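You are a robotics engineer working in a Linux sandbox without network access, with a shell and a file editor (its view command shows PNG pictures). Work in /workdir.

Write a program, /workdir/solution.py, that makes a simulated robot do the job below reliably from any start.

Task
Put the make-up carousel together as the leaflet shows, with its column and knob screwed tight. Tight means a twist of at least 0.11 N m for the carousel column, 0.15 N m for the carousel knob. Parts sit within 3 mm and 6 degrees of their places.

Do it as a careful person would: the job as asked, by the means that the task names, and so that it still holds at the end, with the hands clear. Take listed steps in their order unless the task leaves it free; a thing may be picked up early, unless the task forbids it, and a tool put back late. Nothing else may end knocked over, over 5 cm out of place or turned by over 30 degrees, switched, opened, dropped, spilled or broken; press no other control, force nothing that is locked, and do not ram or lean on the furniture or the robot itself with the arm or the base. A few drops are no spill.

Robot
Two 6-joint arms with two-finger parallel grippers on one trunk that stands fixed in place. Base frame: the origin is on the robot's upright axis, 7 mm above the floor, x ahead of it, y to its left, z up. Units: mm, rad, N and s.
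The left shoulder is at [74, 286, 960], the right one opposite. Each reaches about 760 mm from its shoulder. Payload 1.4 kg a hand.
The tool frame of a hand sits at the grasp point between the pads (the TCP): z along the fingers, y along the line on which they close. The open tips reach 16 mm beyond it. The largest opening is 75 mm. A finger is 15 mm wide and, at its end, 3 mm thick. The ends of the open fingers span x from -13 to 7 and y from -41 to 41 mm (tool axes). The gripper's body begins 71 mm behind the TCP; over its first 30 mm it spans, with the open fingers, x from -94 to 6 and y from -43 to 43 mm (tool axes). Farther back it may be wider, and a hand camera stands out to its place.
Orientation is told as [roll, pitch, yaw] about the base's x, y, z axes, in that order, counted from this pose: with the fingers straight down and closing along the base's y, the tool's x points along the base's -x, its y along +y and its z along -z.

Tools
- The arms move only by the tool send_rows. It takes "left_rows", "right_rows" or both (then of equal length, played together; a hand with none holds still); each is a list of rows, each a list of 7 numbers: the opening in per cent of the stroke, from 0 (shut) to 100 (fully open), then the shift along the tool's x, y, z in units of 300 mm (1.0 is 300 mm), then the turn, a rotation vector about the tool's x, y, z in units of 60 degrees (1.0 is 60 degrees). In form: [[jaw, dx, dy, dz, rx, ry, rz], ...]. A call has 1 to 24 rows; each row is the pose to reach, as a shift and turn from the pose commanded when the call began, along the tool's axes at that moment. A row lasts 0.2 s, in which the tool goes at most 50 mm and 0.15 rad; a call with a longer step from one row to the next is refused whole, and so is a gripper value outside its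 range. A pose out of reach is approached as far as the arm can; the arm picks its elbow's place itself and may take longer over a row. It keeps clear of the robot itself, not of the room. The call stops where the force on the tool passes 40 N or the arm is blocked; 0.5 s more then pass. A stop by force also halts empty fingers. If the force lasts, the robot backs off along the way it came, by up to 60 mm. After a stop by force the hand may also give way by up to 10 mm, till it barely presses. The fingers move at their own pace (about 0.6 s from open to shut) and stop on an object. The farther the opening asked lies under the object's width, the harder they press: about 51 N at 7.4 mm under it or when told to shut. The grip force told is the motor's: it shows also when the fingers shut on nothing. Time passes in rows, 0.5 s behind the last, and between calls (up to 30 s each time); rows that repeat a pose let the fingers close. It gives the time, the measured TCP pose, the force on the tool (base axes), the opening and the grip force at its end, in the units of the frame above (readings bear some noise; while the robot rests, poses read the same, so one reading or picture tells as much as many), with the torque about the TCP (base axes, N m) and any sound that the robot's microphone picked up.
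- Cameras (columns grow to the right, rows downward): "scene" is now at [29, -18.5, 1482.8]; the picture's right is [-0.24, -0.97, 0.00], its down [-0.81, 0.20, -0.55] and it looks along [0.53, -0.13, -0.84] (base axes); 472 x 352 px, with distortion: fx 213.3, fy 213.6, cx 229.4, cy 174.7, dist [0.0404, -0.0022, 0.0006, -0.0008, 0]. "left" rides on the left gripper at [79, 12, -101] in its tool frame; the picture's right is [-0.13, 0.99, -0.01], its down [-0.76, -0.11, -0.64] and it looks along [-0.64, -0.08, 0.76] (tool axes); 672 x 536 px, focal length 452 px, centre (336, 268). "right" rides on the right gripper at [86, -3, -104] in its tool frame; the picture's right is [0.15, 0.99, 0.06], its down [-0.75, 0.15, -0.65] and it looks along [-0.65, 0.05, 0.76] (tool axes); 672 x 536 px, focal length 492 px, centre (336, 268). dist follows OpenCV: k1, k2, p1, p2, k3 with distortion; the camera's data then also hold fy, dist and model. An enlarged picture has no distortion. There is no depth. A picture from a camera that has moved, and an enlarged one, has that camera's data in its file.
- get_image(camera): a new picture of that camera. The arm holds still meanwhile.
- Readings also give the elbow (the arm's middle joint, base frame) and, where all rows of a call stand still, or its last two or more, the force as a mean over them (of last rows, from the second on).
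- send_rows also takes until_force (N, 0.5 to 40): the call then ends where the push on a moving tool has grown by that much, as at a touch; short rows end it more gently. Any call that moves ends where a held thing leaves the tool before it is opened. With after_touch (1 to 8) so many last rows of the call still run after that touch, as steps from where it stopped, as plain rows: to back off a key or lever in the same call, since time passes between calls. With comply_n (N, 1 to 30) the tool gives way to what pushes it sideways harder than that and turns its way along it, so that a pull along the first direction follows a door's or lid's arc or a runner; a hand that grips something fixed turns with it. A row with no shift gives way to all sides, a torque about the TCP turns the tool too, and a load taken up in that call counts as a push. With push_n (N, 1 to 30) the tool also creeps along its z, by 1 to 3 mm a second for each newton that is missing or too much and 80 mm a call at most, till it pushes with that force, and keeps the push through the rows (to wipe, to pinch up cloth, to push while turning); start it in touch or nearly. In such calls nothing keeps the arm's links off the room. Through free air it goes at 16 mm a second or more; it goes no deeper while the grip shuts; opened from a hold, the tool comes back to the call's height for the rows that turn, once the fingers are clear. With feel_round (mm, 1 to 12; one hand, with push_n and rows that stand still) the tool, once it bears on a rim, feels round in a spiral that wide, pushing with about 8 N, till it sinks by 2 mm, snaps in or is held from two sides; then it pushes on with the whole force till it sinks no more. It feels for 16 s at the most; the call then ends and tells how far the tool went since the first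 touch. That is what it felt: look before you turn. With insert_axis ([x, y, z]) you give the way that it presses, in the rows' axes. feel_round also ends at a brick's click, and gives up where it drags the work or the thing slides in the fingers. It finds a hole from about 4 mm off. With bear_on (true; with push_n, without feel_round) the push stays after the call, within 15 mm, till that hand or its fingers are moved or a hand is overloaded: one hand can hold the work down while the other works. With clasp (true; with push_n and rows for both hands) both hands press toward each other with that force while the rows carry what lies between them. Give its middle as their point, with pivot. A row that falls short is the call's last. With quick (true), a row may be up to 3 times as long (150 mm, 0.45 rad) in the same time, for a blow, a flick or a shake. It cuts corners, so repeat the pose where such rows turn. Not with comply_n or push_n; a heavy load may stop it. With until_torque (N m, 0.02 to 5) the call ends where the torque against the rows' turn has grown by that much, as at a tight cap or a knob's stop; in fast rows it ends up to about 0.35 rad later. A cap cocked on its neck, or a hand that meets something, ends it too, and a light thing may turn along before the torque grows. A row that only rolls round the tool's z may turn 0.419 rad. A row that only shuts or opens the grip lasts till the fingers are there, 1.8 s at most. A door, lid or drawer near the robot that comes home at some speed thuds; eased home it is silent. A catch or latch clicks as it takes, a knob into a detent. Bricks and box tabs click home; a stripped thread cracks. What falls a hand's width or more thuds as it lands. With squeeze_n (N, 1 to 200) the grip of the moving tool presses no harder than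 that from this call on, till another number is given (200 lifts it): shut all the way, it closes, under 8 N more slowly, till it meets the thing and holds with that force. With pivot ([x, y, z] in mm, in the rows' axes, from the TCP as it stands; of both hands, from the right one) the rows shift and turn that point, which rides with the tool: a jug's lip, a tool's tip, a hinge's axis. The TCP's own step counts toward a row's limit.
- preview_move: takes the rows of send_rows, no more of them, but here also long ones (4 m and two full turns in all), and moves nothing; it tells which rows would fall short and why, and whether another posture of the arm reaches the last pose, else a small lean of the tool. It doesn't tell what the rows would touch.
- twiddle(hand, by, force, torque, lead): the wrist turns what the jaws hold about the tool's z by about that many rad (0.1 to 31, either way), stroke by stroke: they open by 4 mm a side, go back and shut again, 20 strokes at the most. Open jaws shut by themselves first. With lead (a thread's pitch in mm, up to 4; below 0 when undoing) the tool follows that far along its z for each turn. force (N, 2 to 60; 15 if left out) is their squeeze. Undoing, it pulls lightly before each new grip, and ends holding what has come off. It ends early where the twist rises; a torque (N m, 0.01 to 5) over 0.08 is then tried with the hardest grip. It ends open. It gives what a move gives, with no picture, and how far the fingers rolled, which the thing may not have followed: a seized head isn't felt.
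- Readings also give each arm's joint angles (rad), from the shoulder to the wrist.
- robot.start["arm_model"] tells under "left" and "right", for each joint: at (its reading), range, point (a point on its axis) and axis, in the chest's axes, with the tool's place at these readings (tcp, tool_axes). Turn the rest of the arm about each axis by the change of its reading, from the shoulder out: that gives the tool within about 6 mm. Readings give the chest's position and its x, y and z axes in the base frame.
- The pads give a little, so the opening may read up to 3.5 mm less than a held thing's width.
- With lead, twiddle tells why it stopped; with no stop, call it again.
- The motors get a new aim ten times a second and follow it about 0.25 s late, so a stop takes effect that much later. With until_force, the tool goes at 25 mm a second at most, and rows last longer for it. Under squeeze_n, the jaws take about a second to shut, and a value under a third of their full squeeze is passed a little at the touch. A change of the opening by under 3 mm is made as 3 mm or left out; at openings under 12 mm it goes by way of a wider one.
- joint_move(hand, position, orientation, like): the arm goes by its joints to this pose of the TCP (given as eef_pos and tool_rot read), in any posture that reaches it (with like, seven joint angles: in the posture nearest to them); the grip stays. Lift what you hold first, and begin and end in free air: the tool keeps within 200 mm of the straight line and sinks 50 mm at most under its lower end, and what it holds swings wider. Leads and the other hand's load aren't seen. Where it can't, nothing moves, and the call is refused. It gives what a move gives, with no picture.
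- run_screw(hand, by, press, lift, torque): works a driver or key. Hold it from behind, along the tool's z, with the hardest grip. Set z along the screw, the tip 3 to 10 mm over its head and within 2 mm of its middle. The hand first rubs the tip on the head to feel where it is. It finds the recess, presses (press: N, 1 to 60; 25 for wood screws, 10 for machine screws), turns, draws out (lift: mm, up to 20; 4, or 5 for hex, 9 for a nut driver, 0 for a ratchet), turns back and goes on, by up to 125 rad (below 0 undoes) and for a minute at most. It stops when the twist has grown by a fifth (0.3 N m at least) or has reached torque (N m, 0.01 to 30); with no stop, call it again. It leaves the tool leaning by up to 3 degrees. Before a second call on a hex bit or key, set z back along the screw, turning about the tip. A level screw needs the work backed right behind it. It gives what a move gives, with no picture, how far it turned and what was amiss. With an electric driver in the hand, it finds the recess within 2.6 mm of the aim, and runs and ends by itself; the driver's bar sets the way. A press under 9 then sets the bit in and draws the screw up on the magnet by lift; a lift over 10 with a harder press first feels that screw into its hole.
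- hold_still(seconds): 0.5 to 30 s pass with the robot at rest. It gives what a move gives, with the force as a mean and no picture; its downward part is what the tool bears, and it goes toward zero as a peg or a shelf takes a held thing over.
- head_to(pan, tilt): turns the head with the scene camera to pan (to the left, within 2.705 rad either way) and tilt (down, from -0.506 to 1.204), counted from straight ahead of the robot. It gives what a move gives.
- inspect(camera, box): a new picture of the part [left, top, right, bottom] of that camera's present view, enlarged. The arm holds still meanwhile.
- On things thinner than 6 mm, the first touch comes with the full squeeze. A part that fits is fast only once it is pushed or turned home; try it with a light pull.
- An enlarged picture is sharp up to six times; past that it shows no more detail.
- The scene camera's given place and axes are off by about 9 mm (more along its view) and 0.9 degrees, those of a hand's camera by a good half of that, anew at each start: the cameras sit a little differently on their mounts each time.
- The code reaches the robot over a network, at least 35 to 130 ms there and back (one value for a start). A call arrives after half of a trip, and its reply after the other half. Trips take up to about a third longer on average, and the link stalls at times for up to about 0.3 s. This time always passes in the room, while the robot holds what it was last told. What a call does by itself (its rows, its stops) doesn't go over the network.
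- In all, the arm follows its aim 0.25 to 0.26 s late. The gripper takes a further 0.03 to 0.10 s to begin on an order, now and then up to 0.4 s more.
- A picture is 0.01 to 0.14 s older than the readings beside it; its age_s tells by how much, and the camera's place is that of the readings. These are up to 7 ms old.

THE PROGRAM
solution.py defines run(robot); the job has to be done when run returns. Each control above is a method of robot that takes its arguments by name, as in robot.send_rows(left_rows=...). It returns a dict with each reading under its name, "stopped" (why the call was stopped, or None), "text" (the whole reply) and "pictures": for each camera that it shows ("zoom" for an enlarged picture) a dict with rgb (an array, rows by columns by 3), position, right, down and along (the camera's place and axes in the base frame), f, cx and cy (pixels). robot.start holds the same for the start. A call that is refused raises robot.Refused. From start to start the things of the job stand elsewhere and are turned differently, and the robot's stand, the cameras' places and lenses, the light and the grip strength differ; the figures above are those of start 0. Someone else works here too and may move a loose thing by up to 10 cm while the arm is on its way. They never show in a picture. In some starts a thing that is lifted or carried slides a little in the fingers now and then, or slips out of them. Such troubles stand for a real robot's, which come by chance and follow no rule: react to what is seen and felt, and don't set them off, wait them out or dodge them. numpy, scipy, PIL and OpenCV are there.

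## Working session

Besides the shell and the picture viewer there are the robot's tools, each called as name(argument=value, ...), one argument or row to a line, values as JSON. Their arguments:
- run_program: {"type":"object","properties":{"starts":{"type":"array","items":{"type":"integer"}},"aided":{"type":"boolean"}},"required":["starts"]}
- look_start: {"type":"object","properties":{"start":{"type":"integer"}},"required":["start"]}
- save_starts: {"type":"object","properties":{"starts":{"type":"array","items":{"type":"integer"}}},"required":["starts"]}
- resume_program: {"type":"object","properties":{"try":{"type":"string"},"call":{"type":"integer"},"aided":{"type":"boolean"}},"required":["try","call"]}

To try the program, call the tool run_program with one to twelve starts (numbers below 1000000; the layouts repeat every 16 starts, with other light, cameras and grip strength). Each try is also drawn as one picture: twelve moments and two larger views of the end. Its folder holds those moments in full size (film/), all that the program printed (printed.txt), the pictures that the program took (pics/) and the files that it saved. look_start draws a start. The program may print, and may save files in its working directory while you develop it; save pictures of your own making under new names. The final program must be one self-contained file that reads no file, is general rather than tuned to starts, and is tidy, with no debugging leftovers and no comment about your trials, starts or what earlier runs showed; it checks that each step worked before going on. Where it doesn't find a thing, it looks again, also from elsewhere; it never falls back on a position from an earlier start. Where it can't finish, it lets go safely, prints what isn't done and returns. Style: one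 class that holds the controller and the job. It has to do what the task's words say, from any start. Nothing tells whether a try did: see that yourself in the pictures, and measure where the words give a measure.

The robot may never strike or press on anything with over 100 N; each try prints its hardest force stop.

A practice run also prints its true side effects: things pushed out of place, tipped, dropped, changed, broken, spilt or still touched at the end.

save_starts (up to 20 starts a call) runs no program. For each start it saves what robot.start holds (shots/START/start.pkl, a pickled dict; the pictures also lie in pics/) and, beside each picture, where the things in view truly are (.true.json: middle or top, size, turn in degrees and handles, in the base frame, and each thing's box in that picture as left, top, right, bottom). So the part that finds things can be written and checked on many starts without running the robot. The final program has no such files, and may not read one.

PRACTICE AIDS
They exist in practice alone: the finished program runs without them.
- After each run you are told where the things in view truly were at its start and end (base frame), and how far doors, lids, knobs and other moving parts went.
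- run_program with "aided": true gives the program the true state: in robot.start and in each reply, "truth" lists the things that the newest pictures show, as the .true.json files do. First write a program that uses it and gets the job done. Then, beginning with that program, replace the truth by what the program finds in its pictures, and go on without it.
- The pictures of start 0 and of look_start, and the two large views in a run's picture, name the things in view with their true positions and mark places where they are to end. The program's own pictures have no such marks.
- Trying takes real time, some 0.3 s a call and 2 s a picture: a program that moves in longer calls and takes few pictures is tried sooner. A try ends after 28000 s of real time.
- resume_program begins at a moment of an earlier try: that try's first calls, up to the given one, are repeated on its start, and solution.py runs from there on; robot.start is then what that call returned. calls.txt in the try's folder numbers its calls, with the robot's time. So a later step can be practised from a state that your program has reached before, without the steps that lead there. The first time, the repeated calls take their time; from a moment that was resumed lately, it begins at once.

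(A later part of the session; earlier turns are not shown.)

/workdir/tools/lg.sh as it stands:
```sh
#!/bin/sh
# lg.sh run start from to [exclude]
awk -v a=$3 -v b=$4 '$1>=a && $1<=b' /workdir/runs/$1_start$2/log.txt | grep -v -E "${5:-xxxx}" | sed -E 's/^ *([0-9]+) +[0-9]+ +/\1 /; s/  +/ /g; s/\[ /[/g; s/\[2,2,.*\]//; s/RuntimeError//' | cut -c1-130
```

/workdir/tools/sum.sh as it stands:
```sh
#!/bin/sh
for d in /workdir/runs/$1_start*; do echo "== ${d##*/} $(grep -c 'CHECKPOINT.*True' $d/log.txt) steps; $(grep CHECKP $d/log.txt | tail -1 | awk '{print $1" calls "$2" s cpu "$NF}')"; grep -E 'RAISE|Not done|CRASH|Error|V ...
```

run_program(
  starts=[110,124,125,126,127,128,129,130,131,136,137,138],
  aided=true,
)

```text
start 110: the program ran to its end; ended at 1563 s after 1164 calls; force stops 0; side effects: none; picture: runs/043_start110/film.png
truly, at the start (base frame, mm): carousel foot middle [560.0, 164.0, 753.0], turned -12.0 degrees; ball ring middle [477.0, 16.0, 736.0], turned 5.0 degrees; lower carousel tier middle [498.0, 441.0, 753.0], turned 95.0 degrees; carousel divider middle [486.0, -101.0, 761.0], turned -148.0 degrees; carousel divider middle [498.0, -127.0, 761.0], turned -145.0 degrees; carousel divider middle [487.0, -170.0, 761.0], turned -149.0 degrees; carousel divider middle [527.0, -206.0, 761.0], turned -149.0 degrees; carousel divider middle [548.0, -235.0, 761.0], turned -155.0 degrees; carousel divider middle [564.0, -249.0, 761.0], turned 32.0 degrees; upper carousel tier middle [679.0, -76.0, 740.0], turned 170.0 degrees; brush cup middle [361.0, 213.0, 759.0], turned 153.0 degrees; brush cup middle [297.0, 353.0, 759.0], turned 172.0 degrees; brush cup middle [338.0, 454.0, 759.0], turned -16.0 degrees; carousel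 column middle [392.0, -45.0, 743.0], turned -164.0 degrees; carousel knob middle [563.0, 284.0, 743.0], turned 167.0 degrees; pink gift box right front ear middle [579.0, -509.0, 732.0], turned to -0.0 degrees (shut 90.0, open 0.0)
truly, at the end (base frame, mm): lower carousel tier middle [420.0, 88.0, 776.0], turned 84.0 degrees; carousel divider middle [426.0, 140.0, 781.0], turned -96.0 degrees; carousel divider middle [415.0, 37.0, 781.0], turned -96.0 degrees; carousel divider middle [373.0, 68.0, 781.0], turned -156.0 degrees; carousel divider middle [379.0, 119.0, 781.0], turned -36.0 degrees; upper carousel tier middle [421.0, 88.0, 877.0], turned -97.0 degrees; brush cup middle [403.0, 129.0, 900.0], turned 176.0 degrees; brush cup middle [394.0, 52.0, 900.0], turned -120.0 degrees; brush cup middle [464.0, 82.0, 900.0], turned 23.0 degrees; carousel knob middle [420.0, 88.0, 896.0], turned 150.0 degrees; bamboo tray middle [182.0, 823.0, 747.0], turned -31.0 degrees
truly, parts that move: pink gift box right front ear turns from 90 (shut) to 0 (open) degrees: -0 at the start, -0 to -0 on the way, -0 at the end

start 124: the program ran to its end; ended at 1396 s after 991 calls; force stops 0; side effects: none; picture: runs/043_start124/film.png
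truly, at the start (base frame, mm): carousel foot middle [561.0, -117.0, 759.0], turned -78.0 degrees; ball ring middle [674.0, -199.0, 740.0], turned 128.0 degrees; lower carousel tier middle [643.0, 121.0, 759.0], turned -8.0 degrees; carousel divider middle [431.0, -300.0, 768.0], turned -5.0 degrees; carousel divider middle [423.0, -344.0, 768.0], turned 176.0 degrees; carousel divider middle [428.0, -381.0, 768.0], turned 169.0 degrees; carousel divider middle [422.0, -400.0, 768.0], turned -6.0 degrees; carousel divider middle [423.0, -421.0, 768.0], turned 179.0 degrees; carousel divider middle [416.0, -467.0, 768.0], turned -5.0 degrees; upper carousel tier middle [594.0, -335.0, 745.0], turned 98.0 degrees; brush cup middle [431.0, 123.0, 765.0], turned -122.0 degrees; brush cup middle [572.0, 288.0, 765.0], turned 68.0 degrees; brush cup middle [477.0, 292.0, 765.0], turned -80.0 degrees; carousel column middle [445.0, 58.0, 750.0], turned 149.0 degrees; carousel knob middle [679.0, -91.0, 748.0], turned -143.0 degrees; boxed mascara middle [402.0, -551.0, 745.0], turned -14.0 degrees
truly, at the end (base frame, mm): lower carousel tier middle [406.0, -139.0, 783.0], turned -34.0 degrees; carousel divider middle [361.0, -108.0, 788.0], turned -34.0 degrees; carousel divider middle [402.0, -193.0, 788.0], turned -94.0 degrees; carousel divider middle [357.0, -163.0, 788.0], turned 26.0 degrees; carousel divider middle [410.0, -84.0, 788.0], turned -94.0 degrees; upper carousel tier middle [406.0, -139.0, 890.0], turned 86.0 degrees; brush cup middle [432.0, -101.0, 913.0], turned 54.0 degrees; brush cup middle [426.0, -181.0, 913.0], turned -74.0 degrees; brush cup middle [359.0, -135.0, 913.0], turned 145.0 degrees; carousel knob middle [406.0, -139.0, 910.0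], turned 117.0 degrees; pink gift box right front ear middle [308.0, -684.0, 736.0], turned to -0.0 degrees (shut 90.0, open 0.0); boxed mascara middle [402.0, -551.0, 745.0], turned -14.0 degrees; pink gift box right side middle [288.0, -789.0, 736.0], turned to 0.0 degrees (shut 90.0, open 0.0); pink gift box inner wall middle [428.0, -648.0, 736.0], turned to -0.0 degrees (shut 90.0, open 0.0); pink gift box wall top middle [423.0, -676.0, 736.0], turned to -0.0 degrees (shut 90.0, open 0.0); pink gift box front wall middle [418.0, -704.0, 736.0], turned to -0.0 degrees (shut 90.0, open 0.0)
truly, parts that move: pink gift box right front ear turns from 90 (shut) to 0 (open) degrees: -0 at the start, -0 to -0 on the way, -0 at the end; pink gift box right side turns from 90 (shut) to 0 (open) degrees: 0 at the start, 0 to 0 on the way, 0 at the end; pink gift box inner wall turns from 90 (shut) to 0 (open) degrees: -0 at the start, -0 to -0 on the way, -0 at the end; pink gift box wall top turns from 90 (shut) to 0 (open) degrees: -0 at the start, -0 to -0 on the way, -0 at the end; pink gift box front wall turns from 90 (shut) to 0 (open) degrees: -0 at the start, -0 to -0 on the way, -0 at the end

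start 125: the program ran to its end; ended at 1436 s after 1031 calls; force stops 0; side effects: none; picture: runs/043_start125/film.png
truly, at the start (base frame, mm): carousel foot middle [624.0, -129.0, 768.0], turned 154.0 degrees; ball ring middle [484.0, -98.0, 749.0], turned 78.0 degrees; lower carousel tier middle [664.0, 157.0, 768.0], turned 28.0 degrees; carousel divider middle [362.0, -252.0, 777.0], turned -4.0 degrees; carousel divider middle [352.0, -302.0, 777.0], turned 171.0 degrees; carousel divider middle [358.0, -336.0, 777.0], turned 169.0 degrees; carousel divider middle [355.0, -357.0, 777.0], turned 176.0 degrees; carousel divider middle [333.0, -379.0, 777.0], turned -179.0 degrees; carousel divider middle [350.0, -427.0, 777.0], turned -4.0 degrees; upper carousel tier middle [568.0, -357.0, 753.0], turned -29.0 degrees; brush cup middle [518.0, 5.0, 774.0], turned -75.0 degrees; brush cup middle [411.0, 163.0, 774.0], turned -144.0 degrees; brush cup middle [464.0, 221.0, 774.0], turned -86.0 degrees; carousel column middle [429.0, -190.0, 759.0], turned 0.0 degrees; carousel knob middle [435.0, 289.0, 757.0], turned 142.0 degrees; divider holder middle [356.0, -340.0, 754.0], turned -94.0 degrees
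truly, at the end (base frame, mm): lower carousel tier middle [419.0, -130.0, 794.0], turned 16.0 degrees; carousel divider middle [433.0, -75.0, 799.0], turned 76.0 degrees; carousel divider middle [365.0, -145.0, 799.0], turned -164.0 degrees; carousel divider middle [379.0, -91.0, 799.0], turned 136.0 degrees; carousel divider middle [406.0, -185.0, 799.0], turned -104.0 degrees; upper carousel tier middle [420.0, -130.0, 904.0], turned 16.0 degrees; brush cup middle [387.0, -165.0, 929.0], turned -84.0 degrees; brush cup middle [467.0, -141.0, 929.0], turned 154.0 degrees; brush cup middle [406.0, -83.0, 929.0], turned -38.0 degrees; carousel knob middle [419.0, -130.0, 926.0], turned 131.0 degrees; pink gift box right front ear middle [314.0, -687.0, 745.0], turned to -0.0 degrees (shut 90.0, open 0.0); boxed mascara middle [407.0, -516.0, 753.0], turned -25.0 degrees; pink gift box right side middle [296.0, -793.0, 745.0], turned to 0.0 degrees (shut 90.0, open 0.0); pink gift box inner wall middle [434.0, -649.0, 745.0], turned to -0.0 degrees (shut 90.0, open 0.0); divider holder middle [357.0, -338.0, 754.0], turned -95.0 degrees; pink gift box wall top middle [429.0, -677.0, 745.0], turned to -0.0 degrees (shut 90.0, open 0.0)
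truly, parts that move: pink gift box right front ear turns from 90 (shut) to 0 (open) degrees: -0 at the start, -0 to -0 on the way, -0 at the end; pink gift box right side turns from 90 (shut) to 0 (open) degrees: 0 at the start, 0 to 0 on the way, 0 at the end; pink gift box inner wall turns from 90 (shut) to 0 (open) degrees: -0 at the start, -0 to -0 on the way, -0 at the end; pink gift box wall top turns from 90 (shut) to 0 (open) degrees: -0 at the start, -0 to -0 on the way, -0 at the end

start 126: the program ran to its end; ended at 2510 s after 1517 calls; force stops 0; side effects: none; picture: runs/043_start126/film.png
truly, at the start (base frame, mm): carousel foot middle [560.0, 164.0, 753.0], turned -12.0 degrees; ball ring middle [477.0, 16.0, 736.0], turned 5.0 degrees; lower carousel tier middle [498.0, 441.0, 753.0], turned 95.0 degrees; carousel divider middle [486.0, -101.0, 761.0], turned -148.0 degrees; carousel divider middle [498.0, -127.0, 761.0], turned -145.0 degrees; carousel divider middle [487.0, -170.0, 761.0], turned -149.0 degrees; carousel divider middle [527.0, -206.0, 761.0], turned -149.0 degrees; carousel divider middle [548.0, -235.0, 761.0], turned -155.0 degrees; carousel divider middle [564.0, -249.0, 761.0], turned 32.0 degrees; upper carousel tier middle [679.0, -76.0, 740.0], turned 170.0 degrees; brush cup middle [361.0, 213.0, 759.0], turned 153.0 degrees; brush cup middle [297.0, 353.0, 759.0], turned 172.0 degrees; brush cup middle [338.0, 454.0, 759.0], turned -16.0 degrees; carousel column middle [392.0, -45.0, 743.0], turned -164.0 degrees; pink gift box right front ear middle [579.0, -509.0, 732.0], turned to -0.0 degrees (shut 90.0, open 0.0); pink gift box right side middle [605.0, -613.0, 732.0], turned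 to 0.0 degrees (shut 90.0, open 0.0)
truly, at the end (base frame, mm): lower carousel tier middle [424.0, 85.0, 776.0], turned -95.0 degrees; carousel divider middle [377.0, 63.0, 781.0], turned -155.0 degrees; carousel divider middle [420.0, 34.0, 781.0], turned -94.0 degrees; carousel divider middle [382.0, 115.0, 781.0], turned 145.0 degrees; carousel divider middle [428.0, 138.0, 781.0], turned -95.0 degrees; upper carousel tier middle [425.0, 85.0, 877.0], turned -95.0 degrees; brush cup middle [406.0, 125.0, 900.0], turned -176.0 degrees; brush cup middle [399.0, 49.0, 900.0], turned -4.0 degrees; brush cup middle [468.0, 82.0, 900.0], turned -157.0 degrees; carousel knob middle [424.0, 85.0, 896.0], turned 48.0 degrees; bamboo tray middle [182.0, 823.0, 747.0], turned -31.0 degrees
truly, parts that move: pink gift box right front ear turns from 90 (shut) to 0 (open) degrees: -0 at the start, -0 to -0 on the way, -0 at the end; pink gift box right side turns from 90 (shut) to 0 (open) degrees: 0 at the start, 0 to 0 on the way, 0 at the end; pink gift box inner wall turns from 90 (shut) to 0 (open) degrees: -0 at the start, -0 to -0 on the way, -0 at the end

start 127: the program ran to its end; ended at 1362 s after 1004 calls; force stops 0; side effects: none; picture: runs/043_start127/film.png
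truly, at the start (base frame, mm): carousel foot middle [569.0, -68.0, 771.0], turned 163.0 degrees; ball ring middle [341.0, -261.0, 753.0], turned 75.0 degrees; lower carousel tier middle [629.0, 177.0, 771.0], turned 3.0 degrees; carousel divider middle [435.0, -290.0, 780.0], turned -19.0 degrees; carousel divider middle [440.0, -312.0, 780.0], turned 156.0 degrees; carousel divider middle [409.0, -362.0, 780.0], turned 165.0 degrees; carousel divider middle [396.0, -375.0, 780.0], turned 163.0 degrees; carousel divider middle [373.0, -426.0, 780.0], turned 166.0 degrees; carousel divider middle [380.0, -448.0, 780.0], turned -19.0 degrees; upper carousel tier middle [578.0, -357.0, 757.0], turned -157.0 degrees; brush cup middle [505.0, 308.0, 777.0], turned 57.0 degrees; brush cup middle [431.0, 55.0, 777.0], turned 111.0 degrees; brush cup middle [591.0, 56.0, 777.0], turned -34.0 degrees; carousel column middle [532.0, -178.0, 762.0], turned 160.0 degrees; carousel knob middle [400.0, -58.0, 761.0], turned 13.0 degrees; divider holder middle [407.0, -369.0, 758.0], turned -109.0 degrees
truly, at the end (base frame, mm): lower carousel tier middle [414.0, -113.0, 796.0], turned 26.0 degrees; carousel divider middle [369.0, -83.0, 801.0], turned 146.0 degrees; carousel divider middle [418.0, -59.0, 801.0], turned -94.0 degrees; carousel divider middle [410.0, -167.0, 801.0], turned -94.0 degrees; carousel divider middle [365.0, -137.0, 801.0], turned -154.0 degrees; carousel divider middle [463.0, -89.0, 801.0], turned 26.0 degrees; upper carousel tier middle [413.0, -113.0, 901.0], turned -94.0 degrees; brush cup middle [393.0, -71.0, 925.0], turned -52.0 degrees; brush cup middle [388.0, -151.0, 925.0], turned 132.0 degrees; brush cup middle [460.0, -115.0,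 925.0], turned 105.0 degrees; carousel knob middle [414.0, -113.0, 922.0], turned 8.0 degrees; pink gift box right front ear middle [301.0, -648.0, 749.0], turned to -0.0 degrees (shut 90.0, open 0.0); boxed mascara middle [364.0, -522.0, 757.0], turned -29.0 degrees; pink gift box right side middle [279.0, -754.0, 749.0], turned to 0.0 degrees (shut 90.0, open 0.0); pink gift box inner wall middle [422.0, -616.0, 749.0], turned to -0.0 degrees (shut 90.0, open 0.0); pink gift box wall top middle [416.0, -643.0, 749.0], turned to -0.0 degrees (shut 90.0, open 0.0)
truly, parts that move: pink gift box right front ear turns from 90 (shut) to 0 (open) degrees: -0 at the start, -0 to -0 on the way, -0 at the end; pink gift box right side turns from 90 (shut) to 0 (open) degrees: 0 at the start, 0 to 0 on the way, 0 at the end; pink gift box inner wall turns from 90 (shut) to 0 (open) degrees: -0 at the start, -0 to -0 on the way, -0 at the end; pink gift box wall top turns from 90 (shut) to 0 (open) degrees: -0 at the start, -0 to -0 on the way, -0 at the end

start 128: the program ran to its end; ended at 1671 s after 1031 calls; force stops 0; side effects: spin knob on the floor; picture: runs/043_start128/film.png
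truly, at the start (base frame, mm): carousel foot middle [601.0, -100.0, 759.0], turned -175.0 degrees; ball ring middle [451.0, -197.0, 739.0], turned 116.0 degrees; lower carousel tier middle [639.0, 126.0, 759.0], turned 135.0 degrees; carousel divider middle [396.0, -267.0, 769.0], turned 165.0 degrees; carousel divider middle [401.0, -326.0, 769.0], turned 161.0 degrees; carousel divider middle [392.0, -351.0, 769.0], turned 167.0 degrees; carousel divider middle [390.0, -373.0, 769.0], turned 159.0 degrees; carousel divider middle [375.0, -421.0, 769.0], turned 167.0 degrees; carousel divider middle [368.0, -445.0, 769.0], turned 158.0 degrees; upper carousel tier middle [632.0, -409.0, 744.0], turned -130.0 degrees; brush cup middle [476.0, -48.0, 765.0], turned -19.0 degrees; brush cup middle [422.0, 77.0, 765.0], turned -4.0 degrees; brush cup middle [440.0, 255.0, 765.0], turned -122.0 degrees; carousel column middle [598.0, -259.0, 749.0], turned -162.0 degrees; carousel knob middle [423.0, 18.0, 748.0], turned 19.0 degrees; pink gift box right front ear middle [362.0, -744.0, 735.0], turned to -0.0 degrees (shut 90.0, open 0.0)
truly, at the end (base frame, mm): lower carousel tier middle [433.0, -123.0, 786.0], turned 148.0 degrees; carousel divider middle [383.0, -92.0, 791.0], turned 148.0 degrees; carousel divider middle [435.0, -65.0, 791.0], turned -91.0 degrees; carousel divider middle [381.0, -151.0, 791.0], turned -152.0 degrees; carousel divider middle [431.0, -182.0, 791.0], turned -92.0 degrees; upper carousel tier middle [434.0, -124.0, 901.0], turned -91.0 degrees; brush cup middle [486.0, -378.0, 765.0], turned 26.0 degrees; brush cup middle [420.0, 78.0, 765.0], turned -4.0 degrees; brush cup middle [440.0, 255.0, 765.0], turned -122.0 degrees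; carousel column middle [433.0, -123.0, 856.0], turned 34.0 degrees; pink gift box right front ear middle [362.0, -744.0, 735.0], turned to -0.0 degrees (shut 90.0, open 0.0); boxed mascara middle [450.0, -611.0, 743.0], turned -6.0 degrees; divider holder middle [388.0, -367.0, 745.0], turned -103.0 degrees; bamboo tray middle [447.0, 643.0, 749.0], turned -51.0 degrees; pink gift box inner wall middle [479.0, -698.0, 735.0], turned to -0.0 degrees (shut 90.0, open 0.0); pink gift box right side middle [351.0, -851.0, 735.0], turned to 0.0 degrees (shut 90.0, open 0.0)
truly, parts that move: pink gift box right front ear turns from 90 (shut) to 0 (open) degrees: -0 at the start, -0 to -0 on the way, -0 at the end; pink gift box inner wall turns from 90 (shut) to 0 (open) degrees: -0 at the start, -0 to -0 on the way, -0 at the end; pink gift box right side turns from 90 (shut) to 0 (open) degrees: 0 at the start, 0 to 0 on the way, 0 at the end

start 129: the program ran to its end; ended at 1564 s after 1187 calls; force stops 0; side effects: none; picture: runs/043_start129/film.png
truly, at the start (base frame, mm): carousel foot middle [661.0, -243.0, 761.0], turned -126.0 degrees; ball ring middle [475.0, -212.0, 741.0], turned -7.0 degrees; lower carousel tier middle [736.0, -22.0, 761.0], turned -45.0 degrees; carousel divider middle [394.0, -397.0, 771.0], turned 18.0 degrees; carousel divider middle [405.0, -432.0, 771.0], turned 18.0 degrees; carousel divider middle [416.0, -466.0, 771.0], turned 18.0 degrees; carousel divider middle [424.0, -486.0, 771.0], turned -155.0 degrees; carousel divider middle [449.0, -547.0, 771.0], turned -167.0 degrees; carousel divider middle [461.0, -580.0, 771.0], turned -150.0 degrees; upper carousel tier middle [661.0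, -488.0, 746.0], turned 175.0 degrees; brush cup middle [495.0, -18.0, 767.0], turned 115.0 degrees; brush cup middle [552.0, 4.0, 767.0], turned 70.0 degrees; brush cup middle [538.0, 95.0, 767.0], turned -62.0 degrees; carousel column middle [471.0, -89.0, 751.0], turned 121.0 degrees; carousel knob middle [582.0, 145.0, 750.0], turned 128.0 degrees; divider holder middle [422.0, -484.0, 747.0], turned -72.0 degrees
truly, at the end (base frame, mm): lower carousel tier middle [486.0, -69.0, 788.0], turned -34.0 degrees; carousel divider middle [539.0, -43.0, 793.0], turned 26.0 degrees; carousel divider middle [490.0, -10.0, 793.0], turned 86.0 degrees; carousel divider middle [433.0, -95.0, 793.0], turned -154.0 degrees; carousel divider middle [482.0, -128.0, 793.0], turned -94.0 degrees; carousel divider middle [437.0, -36.0, 793.0], turned 146.0 degrees; upper carousel tier middle [485.0, -69.0, 903.0], turned -95.0 degrees; brush cup middle [456.0, -111.0, 929.0], turned -83.0 degrees; brush cup middle [535.0, -73.0, 929.0], turned 21.0 degrees; brush cup middle [463.0, -24.0, 929.0], turned 22.0 degrees; carousel knob middle [486.0, -69.0, 925.0], turned 92.0 degrees; boxed mascara middle [401.0, -634.0, 746.0], turned -38.0 degrees; divider holder middle [420.0, -480.0, 747.0], turned -72.0 degrees; pink gift box right front ear middle [305.0, -798.0, 737.0], turned to -0.0 degrees (shut 90.0, open 0.0); pink gift box inner wall middle [427.0, -769.0, 737.0], turned to -0.0 degrees (shut 90.0, open 0.0); pink gift box wall top middle [420.0, -796.0, 737.0], turned to -0.0 degrees (shut 90.0, open 0.0)
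truly, parts that move: pink gift box right front ear turns from 90 (shut) to 0 (open) degrees: -0 at the start, -0 to -0 on the way, -0 at the end; pink gift box inner wall turns from 90 (shut) to 0 (open) degrees: -0 at the start, -0 to -0 on the way, -0 at the end; pink gift box wall top turns from 90 (shut) to 0 (open) degrees: -0 at the start, -0 to -0 on the way, -0 at the end

start 130: the program ran to its end; ended at 1478 s after 1105 calls; force stops 0; side effects: none; picture: runs/043_start130/film.png
truly, at the start (base frame, mm): carousel foot middle [461.0, -151.0, 767.0], turned 79.0 degrees; ball ring middle [481.0, -508.0, 749.0], turned 175.0 degrees; lower carousel tier middle [718.0, -5.0, 767.0], turned 172.0 degrees; carousel divider middle [430.0, -351.0, 775.0], turned 137.0 degrees; carousel divider middle [446.0, -392.0, 775.0], turned 163.0 degrees; carousel divider middle [420.0, -423.0, 775.0], turned 156.0 degrees; carousel divider middle [377.0, -434.0, 775.0], turned 146.0 degrees; carousel divider middle [383.0, -473.0, 775.0], turned 145.0 degrees; upper carousel tier middle [632.0, -348.0, 753.0], turned 124.0 degrees; brush cup middle [473.0, 228.0, 772.0], turned 115.0 degrees; brush cup middle [582.0, 19.0, 772.0], turned -142.0 degrees; brush cup middle [585.0, 204.0, 772.0], turned -152.0 degrees; carousel column middle [558.0, 146.0, 758.0], turned 10.0 degrees; carousel knob middle [445.0, -26.0, 757.0], turned -133.0 degrees; divider holder middle [416.0, -415.0, 754.0], turned -122.0 degrees; boxed mascara middle [441.0, -576.0, 755.0], turned 1.0 degrees
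truly, at the end (base frame, mm): lower carousel tier middle [444.0, -119.0, 790.0], turned -97.0 degrees; carousel divider middle [450.0, -67.0, 795.0], turned -96.0 degrees; carousel divider middle [438.0, -171.0, 795.0], turned -97.0 degrees; carousel divider middle [402.0, -87.0, 795.0], turned 143.0 degrees; carousel divider middle [396.0, -140.0, 795.0], turned -157.0 degrees; upper carousel tier middle [445.0, -119.0, 893.0], turned 143.0 degrees; brush cup middle [489.0, -125.0, 916.0], turned 142.0 degrees; brush cup middle [427.0, -78.0, 916.0], turned -93.0 degrees; brush cup middle [418.0, -155.0, 916.0], turned 75.0 degrees; carousel knob middle [444.0, -119.0, 913.0], turned -166.0 degrees; pink gift box right front ear middle [330.0, -747.0, 745.0], turned to -0.0 degrees (shut 90.0, open 0.0); boxed mascara middle [441.0, -576.0, 755.0], turned 1.0 degrees; divider holder middle [415.0, -415.0, 754.0], turned -122.0 degrees; pink gift box inner wall middle [451.0, -711.0, 745.0], turned to -0.0 degrees (shut 90.0, open 0.0); pink gift box right side middle [311.0, -853.0, 745.0], turned to 0.0 degrees (shut 90.0, open 0.0); pink gift box wall top middle [446.0, -739.0, 745.0], turned to -0.0 degrees (shut 90.0, open 0.0)
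truly, parts that move: pink gift box right front ear turns from 90 (shut) to 0 (open) degrees: -0 at the start, -0 to -0 on the way, -0 at the end; pink gift box inner wall turns from 90 (shut) to 0 (open) degrees: -0 at the start, -0 to -0 on the way, -0 at the end; pink gift box right side turns from 90 (shut) to 0 (open) degrees: 0 at the start, 0 to 0 on the way, 0 at the end; pink gift box wall top turns from 90 (shut) to 0 (open) degrees: -0 at the start, -0 to -0 on the way, -0 at the end

start 131: the program ran to its end; ended at 1426 s after 995 calls; force stops 0; side effects: none; picture: runs/043_start131/film.png
truly, at the start (base frame, mm): carousel foot middle [509.0, -73.0, 769.0], turned 44.0 degrees; ball ring middle [504.0, -256.0, 751.0], turned -180.0 degrees; lower carousel tier middle [590.0, 285.0, 769.0], turned -83.0 degrees; carousel divider middle [364.0, -214.0, 778.0], turned 0.0 degrees; carousel divider middle [378.0, -235.0, 778.0], turned -179.0 degrees; carousel divider middle [360.0, -260.0, 778.0], turned -177.0 degrees; carousel divider middle [361.0, -286.0, 778.0], turned -5.0 degrees; carousel divider middle [368.0, -344.0, 778.0], turned -177.0 degrees; carousel divider middle [372.0, -379.0, 778.0], turned 172.0 degrees; upper carousel tier middle [708.0, -316.0, 755.0], turned -25.0 degrees; brush cup middle [374.0, 274.0, 775.0], turned 3.0 degrees; brush cup middle [450.0, 119.0, 775.0], turned 42.0 degrees; brush cup middle [439.0, 359.0, 775.0], turned -117.0 degrees; carousel column middle [693.0, 6.0, 760.0], turned 86.0 degrees; carousel knob middle [392.0, 96.0, 759.0], turned -12.0 degrees; divider holder middle [379.0, -284.0, 756.0], turned -89.0 degrees
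truly, at the end (base frame, mm): lower carousel tier middle [415.0, -79.0, 793.0], turned -93.0 degrees; carousel divider middle [418.0, -26.0, 798.0], turned -92.0 degrees; carousel divider middle [412.0, -133.0, 798.0], turned 87.0 degrees; carousel divider middle [368.0, -104.0, 798.0], turned -153.0 degrees; carousel divider middle [370.0, -50.0, 798.0], turned 147.0 degrees; upper carousel tier middle [415.0, -78.0, 897.0], turned 87.0 degrees; brush cup middle [436.0, -119.0, 921.0], turned 7.0 degrees; brush cup middle [440.0, -39.0, 921.0], turned 67.0 degrees; brush cup middle [369.0, -76.0, 921.0], turned -103.0 degrees; carousel knob middle [415.0, -79.0, 918.0], turned -120.0 degrees; pink gift box right front ear middle [370.0, -637.0, 747.0], turned to -0.0 degrees (shut 90.0, open 0.0); boxed mascara middle [434.0, -462.0, 756.0], turned -32.0 degrees; pink gift box right side middle [362.0, -744.0, 747.0], turned to 0.0 degrees (shut 90.0, open 0.0); bamboo tray middle [417.0, 752.0, 763.0], turned -49.0 degrees; pink gift box inner wall middle [486.0, -588.0, 747.0], turned to -0.0 degrees (shut 90.0, open 0.0); pink gift box wall top middle [483.0, -616.0, 747.0], turned to -0.0 degrees (shut 90.0, open 0.0)
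truly, parts that move: pink gift box right front ear turns from 90 (shut) to 0 (open) degrees: -0 at the start, -0 to -0 on the way, -0 at the end; pink gift box right side turns from 90 (shut) to 0 (open) degrees: 0 at the start, 0 to 0 on the way, 0 at the end; pink gift box inner wall turns from 90 (shut) to 0 (open) degrees: -0 at the start, -0 to -0 on the way, -0 at the end; pink gift box wall top turns from 90 (shut) to 0 (open) degrees: -0 at the start, -0 to -0 on the way, -0 at the end

start 136: the program ran to its end; ended at 1496 s after 1131 calls; force stops 0; side effects: none; picture: runs/043_start136/film.png
truly, at the start (base frame, mm): carousel foot middle [535.0, -48.0, 757.0], turned 153.0 degrees; ball ring middle [454.0, 227.0, 739.0], turned 164.0 degrees; lower carousel tier middle [653.0, 287.0, 757.0], turned 32.0 degrees; carousel divider middle [454.0, -218.0, 767.0], turned -157.0 degrees; carousel divider middle [455.0, -250.0, 767.0], turned -170.0 degrees; carousel divider middle [464.0, -280.0, 767.0], turned -168.0 degrees; carousel divider middle [492.0, -337.0, 767.0], turned -172.0 degrees; carousel divider middle [508.0, -370.0, 767.0], turned -170.0 degrees; carousel divider middle [508.0, -395.0, 767.0], turned 15.0 degrees; upper carousel tier middle [659.0, -256.0, 743.0], turned -153.0 degrees; brush cup middle [704.0, 31.0, 764.0], turned 142.0 degrees; brush cup middle [521.0, 311.0, 764.0], turned -112.0 degrees; brush cup middle [423.0, 344.0, 764.0], turned 166.0 degrees; carousel column middle [403.0, -81.0, 748.0], turned 105.0 degrees; carousel knob middle [656.0, -46.0, 747.0], turned 87.0 degrees; divider holder middle [485.0, -311.0, 744.0], turned -75.0 degrees
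truly, at the end (base frame, mm): lower carousel tier middle [422.0, -104.0, 783.0], turned 24.0 degrees; carousel divider middle [371.0, -127.0, 788.0], turned -156.0 degrees; carousel divider middle [416.0, -160.0, 788.0], turned -96.0 degrees; carousel divider middle [428.0, -48.0, 788.0], turned -95.0 degrees; carousel divider middle [376.0, -71.0, 788.0], turned 144.0 degrees; upper carousel tier middle [421.0, -104.0, 893.0], turned -95.0 degrees; brush cup middle [470.0, -109.0, 918.0], turned 100.0 degrees; brush cup middle [393.0, -143.0, 918.0], turned 155.0 degrees; brush cup middle [401.0, -60.0, 918.0], turned 8.0 degrees; carousel knob middle [422.0, -104.0, 914.0], turned -123.0 degrees; boxed mascara middle [392.0, -512.0, 744.0], turned 41.0 degrees; pink gift box right front ear middle [382.0, -621.0, 734.0], turned to -0.0 degrees (shut 90.0, open 0.0); pink gift box right side middle [375.0, -728.0, 734.0], turned to 0.0 degrees (shut 90.0, open 0.0); bamboo tray middle [427.0, 768.0, 750.0], turned -49.0 degrees; pink gift box wall top middle [496.0, -600.0, 734.0], turned to -0.0 degrees (shut 90.0, open 0.0); pink gift box inner wall middle [498.0, -572.0, 734.0], turned to -0.0 degrees (shut 90.0, open 0.0)
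truly, parts that move: pink gift box right front ear turns from 90 (shut) to 0 (open) degrees: -0 at the start, -0 to -0 on the way, -0 at the end; pink gift box right side turns from 90 (shut) to 0 (open) degrees: 0 at the start, 0 to 0 on the way, 0 at the end; pink gift box wall top turns from 90 (shut) to 0 (open) degrees: -0 at the start, -0 to -0 on the way, -0 at the end; pink gift box inner wall turns from 90 (shut) to 0 (open) degrees: -0 at the start, -0 to -0 on the way, -0 at the end

start 137: the program ran to its end; ended at 1486 s after 1089 calls; force stops 0; side effects: none; picture: runs/043_start137/film.png
truly, at the start (base frame, mm): carousel foot middle [554.0, -35.0, 761.0], turned -35.0 degrees; ball ring middle [368.0, 106.0, 742.0], turned 3.0 degrees; lower carousel tier middle [605.0, 216.0, 761.0], turned -175.0 degrees; carousel divider middle [361.0, -284.0, 770.0], turned -144.0 degrees; carousel divider middle [373.0, -315.0, 770.0], turned -151.0 degrees; carousel divider middle [409.0, -350.0, 770.0], turned 23.0 degrees; carousel divider middle [423.0, -382.0, 770.0], turned -157.0 degrees; carousel divider middle [430.0, -406.0, 770.0], turned -151.0 degrees; carousel divider middle [465.0, -430.0, 770.0], turned -172.0 degrees; upper carousel tier middle [600.0, -339.0, 747.0], turned -133.0 degrees; brush cup middle [366.0, 206.0, 767.0], turned 61.0 degrees; brush cup middle [441.0, 151.0, 767.0], turned -61.0 degrees; brush cup middle [417.0, 275.0, 767.0], turned -47.0 degrees; carousel column middle [371.0, -120.0, 752.0], turned 143.0 degrees; carousel knob middle [379.0, -45.0, 751.0], turned -145.0 degrees; divider holder middle [416.0, -366.0, 748.0], turned -67.0 degrees
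truly, at the end (base frame, mm): lower carousel tier middle [392.0, -118.0, 787.0], turned 145.0 degrees; carousel divider middle [341.0, -142.0, 792.0], turned -155.0 degrees; carousel divider middle [344.0, -85.0, 792.0], turned 145.0 degrees; carousel divider middle [388.0, -174.0, 792.0], turned 85.0 degrees; carousel divider middle [397.0, -61.0, 792.0], turned -94.0 degrees; upper carousel tier middle [392.0, -117.0, 897.0], turned -155.0 degrees; brush cup middle [419.0, -78.0, 922.0], turned 87.0 degrees; brush cup middle [343.0, -113.0, 922.0], turned -67.0 degrees; brush cup middle [412.0, -161.0, 922.0], turned -7.0 degrees; carousel knob middle [392.0, -118.0, 919.0], turned -157.0 degrees; boxed mascara middle [358.0, -578.0, 747.0], turned 52.0 degrees; bamboo tray middle [374.0, 670.0, 754.0], turned -48.0 degrees; pink gift box right front ear middle [358.0, -719.0, 738.0], turned to -0.0 degrees (shut 90.0, open 0.0); divider holder middle [416.0, -365.0, 748.0], turned -67.0 degrees; pink gift box inner wall middle [473.0, -668.0, 738.0], turned to -0.0 degrees (shut 90.0, open 0.0); pink gift box right side middle [352.0, -826.0, 738.0], turned to 0.0 degrees (shut 90.0, open 0.0)
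truly, parts that move: pink gift box right front ear turns from 90 (shut) to 0 (open) degrees: -0 at the start, -0 to -0 on the way, -0 at the end; pink gift box inner wall turns from 90 (shut) to 0 (open) degrees: -0 at the start, -0 to -0 on the way, -0 at the end; pink gift box right side turns from 90 (shut) to 0 (open) degrees: 0 at the start, 0 to 0 on the way, 0 at the end

start 138: the program ran to its end; ended at 1376 s after 1003 calls; force stops 0; side effects: none; picture: runs/043_start138/film.png
truly, at the start (base frame, mm): carousel foot middle [555.0, 28.0, 760.0], turned -96.0 degrees; ball ring middle [380.0, 83.0, 742.0], turned 167.0 degrees; lower carousel tier middle [585.0, 235.0, 760.0], turned -76.0 degrees; carousel divider middle [536.0, -226.0, 769.0], turned 0.0 degrees; carousel divider middle [560.0, -244.0, 769.0], turned -167.0 degrees; carousel divider middle [516.0, -270.0, 769.0], turned -171.0 degrees; carousel divider middle [512.0, -317.0, 769.0], turned 1.0 degrees; carousel divider middle [520.0, -370.0, 769.0], turned -179.0 degrees; carousel divider middle [537.0, -390.0, 769.0], turned 0.0 degrees; upper carousel tier middle [778.0, -203.0, 747.0], turned -141.0 degrees; brush cup middle [406.0, 297.0, 766.0], turned 80.0 degrees; brush cup middle [385.0, 182.0, 766.0], turned -160.0 degrees; brush cup middle [552.0, 375.0, 766.0], turned 13.0 degrees; carousel column middle [550.0, -120.0, 752.0], turned -168.0 degrees; carousel knob middle [711.0, 41.0, 750.0], turned -35.0 degrees; pink gift box right front ear middle [473.0, -641.0, 739.0], turned to -0.0 degrees (shut 90.0, open 0.0)
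truly, at the end (base frame, mm): lower carousel tier middle [433.0, -41.0, 784.0], turned -153.0 degrees; carousel divider middle [388.0, -11.0, 789.0], turned -33.0 degrees; carousel divider middle [436.0, 13.0, 789.0], turned -93.0 degrees; carousel divider middle [386.0, -65.0, 789.0], turned 27.0 degrees; carousel divider middle [430.0, -94.0, 789.0], turned -93.0 degrees; upper carousel tier middle [433.0, -41.0, 888.0], turned -94.0 degrees; brush cup middle [407.0, -79.0, 911.0], turned -74.0 degrees; brush cup middle [413.0, -1.0, 911.0], turned -56.0 degrees; brush cup middle [477.0, -44.0, 911.0], turned -65.0 degrees; carousel knob middle [433.0, -41.0, 908.0], turned 29.0 degrees; bamboo tray middle [325.0, 741.0, 754.0], turned -41.0 degrees; pink gift box right front ear middle [473.0, -641.0, 739.0], turned to -0.0 degrees (shut 90.0, open 0.0); pink gift box right side middle [480.0, -748.0, 739.0], turned to 0.0 degrees (shut 90.0, open 0.0)
truly, parts that move: pink gift box right front ear turns from 90 (shut) to 0 (open) degrees: -0 at the start, -0 to -0 on the way, -0 at the end; pink gift box right side turns from 90 (shut) to 0 (open) degrees: 0 at the start, 0 to 0 on the way, 0 at the end
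```

```bash
cd /workdir; sh tools/sum.sh 043 150 | cut -c1-170 | head -80
```

```text
== 043_start110 19 steps; 1164 calls 1563 s cpu 109
== 043_start124 19 steps; 991 calls 1395 s cpu 97
== 043_start125 19 steps; 1031 calls 1435 s cpu 102
528 668 ("the fingers don't get to the lower tier")
== 043_start126 20 steps; 1517 calls 2509 s cpu 506
79 158 ("the foot isn't where it should be")
374 497 ('the divider has moved')
2 1273 1786 ("the divider doesn't sit right")
1327 1920 ('the divider is out of reach')
2 1347 1981 ("the divider isn't as it seemed")
3 1427 2236 ('a divider is nowhere to be seen')
1517 2509 PRINT Not done: fitting the divider, fitting the divider.
== 043_start127 19 steps; 1004 calls 1361 s cpu 105
315 406 ('the divider has moved')
912 1234 ('the left arm was stopped: stopped in row 8 (left hand): the held thing left the tool; the commanded pose is now the measured one')
== 043_start128 14 steps; 1031 calls 1670 s cpu 238
736 986 ('the knob was lost from sight')
2  784 1105 ('a knob is nowhere to be seen')
894 1365 ("the knob isn't as it seemed")
940 1461 ('a knob is nowhere to be seen')
1024 1666 ("the knob isn't as it seemed")
1031 1670 PRINT Not done: fitting the knob, tightening the knob, fitting the cup, fitting the cup, fitting the cup.
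== 043_start129 19 steps; 1187 calls 1563 s cpu 106
276 379 ("the fingers don't get to the lower tier")
== 043_start130 19 steps; 1105 calls 1477 s cpu 120
490 593 ('the right arm was stopped: stopped in row 5 (right hand): the held thing left the tool; the commanded pose is now the measured one')
491 594 ('the right arm was stopped: stopped in row 1 (right hand): the held thing left the tool; the commanded pose is now the measured one')
737 958 ('the right arm was stopped: stopped in row 5 (right hand): the held thing left the tool; the commanded pose is now the measured one')
752 985 ("the fingers don't get to the knob")
== 043_start131 19 steps; 995 calls 1425 s cpu 97
== 043_start136 19 steps; 1131 calls 1496 s cpu 101
681 875 ('the knob has moved')
== 043_start137 19 steps; 1089 calls 1486 s cpu 103
55 120 ("the column isn't where it should be")
== 043_start138 19 steps; 1003 calls 1375 s cpu 88
```

```bash
cd /workdir; sh tools/lg.sh 043 128 705 740 | cut -c1-230 | head -70
```

```text
706 jaw 0.0 36.2
709 jaw 0.0 35.2
710 survey
717 look H low66 div58 div61 div53 upp73 kno67(11.3,13d) cup77 cup73 cup64 hol53
717 tow knob
717 reach_for left knob [-11.5 -0. 13.9] 25
719 look l 0.6 kno65 cup77
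721 settled 0 [0.8 -0.6 1.1] 0.4d lag [-1. 0. -4.] room 0.36
722 look l 0.5 kno70 cup73
723 settled 0 [0.4 0.1 1.7] 0.4d lag [-1. 0. -6.] room 0.41
725 jaw 24.4 11.6
729 survey
736 look H low67 div57 div62 div53 upp74 kno!16 cup77 cup70 cup65 hol52
736 RAISE ('the knob was lost from sight')
736 PRINT Trouble: the knob was lost from sight.
736 recover
736 survey
```

```bash
cd /workdir && sh tools/lg.sh 043 126 1245 1290 | cut -c1-330 | head -60
```

```text
1255 settled 10 [0.6 0.1 1.2] 0.6d lag [1. 0. 1.] room 0.53
1258 lowered 8.9 True [-0.9 0.5 8.2 -0. 0.2] [-1. -0. 0.]
1259 lowered 2.4 True [-0.5 0.2 1.2 0. 0.1] [-0. -0. 1.]
1259 lowered 2.5 True [-0.5 0.2 1.2 0. 0.1] [-0. -0. 1.]
1259 offset insert [-0.5 0.2 1.2 0. 0.1 -0.6]
1259 offset insert [-0.5 0.2 1.2 0. 0.1 -0.6]
1259 let_go cup [458.2 83.3 140.7] [1,1,3,0.04,0.04,0.04] upper tier
1264 look l 0.2 cup77 cup66 hol56
1264 check_seat cup left 0
1264 offset sits [0.6 -0.6 0.1 -0.6 -0.2 0.3]
1264 CHECKPOINT lay_on ('cup',) True cpu 120
1264 check_work
1264 survey
1271 look H low67 div!40 div62 upp63 kno63 cup79 cup77 cup73 hol56
1271 check_seat divider left
1272 look H low66 div53(3.4,6d) div!30 upp57 cup79 cup82
1272 offset sits [1.7 -3. -2.1 0.7 -0.4 5.9]
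1273 look H low66 div53 div!31 upp55 cup78 cup82
1273 offset sits [1.4 -3.5 -2.8 -0.1 0.2 5.7]
1273 RAISE ("the divider doesn't sit right")
1273 PRINT Trouble: the divider doesn't sit right.
1273 recover
1273 survey
1279 look H low61 div!39 div!34 upp63 kno63 cup79 cup77 cup74 hol57
1279 found divider [1, 2] 7s
1279 check_work
1279 survey
1285 look H low60 div!31 div!17 upp53 kno65 cup!53 cup!65 cup!58 hol57
1285 found divider [1, 2] 7s
1285 check_seat divider left
1286 look H low67 div52 div43(0.3,2d) div71 upp50 cup!16
1286 offset sits [0.5 0.1 -0.8 2. -0.1 -1. ]
1286 check_seat divider left
1287 look H low61 div51 div50 div69 upp44 kno62 cup!22 cup!15 cup!19
1288 look H low68 div52 div54 div62 upp43 kno60 cup!23 cup!14 cup!19
1288 RAISE ("the divider doesn't sit right")
1288 PRINT Trouble: the divider doesn't sit right.
1288 recover
1288 survey
```

```bash
cd /workdir && cat tools/ov.sh; bash tools/ov.sh 043 126 3 560 1272 1273 1286 2>&1 | tail -3; cp tmp/a.png tmp/b.png; bash tools/ov.sh 043 128 2 800 717 722 736 2>&1 | tail -3; ls runs/043_start128/film | head -20
```

```text
#!/bin/bash
# ov.sh run start cols width calls...   (tiles are width x 0.78 width)
python - "$@" <<'P'
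import sys,cv2,numpy as np
r,s,c,w=sys.argv[1:5]; c=int(c); w=int(w); ims=[]
for n in sys.argv[5:]:
    i=cv2.resize(cv2.imread(f'/workdir/runs/{r}_start{s}/o{int(n):04d}.jpg'),(w,int(w*.78)),interpolation=cv2.INTER_AREA); cv2.putText(i,n,(4,16),0,.6,(255,255,0),2); ims.append(i)
while len(ims)%c: ims.append(ims[0]*0)
cv2.imwrite('/workdir/tmp/a.png',np.vstack([np.hstack(ims[k:k+c]) for k in range(0,len(ims),c)]))
P
00_0s.png
01_68s.png
02_110s.png
03_183s.png
04_260s.png
05_402s.png
06_559s.png
07_810s.png
08_947s.png
09_1178s.png
10_1382s.png
11_1671s.png
```

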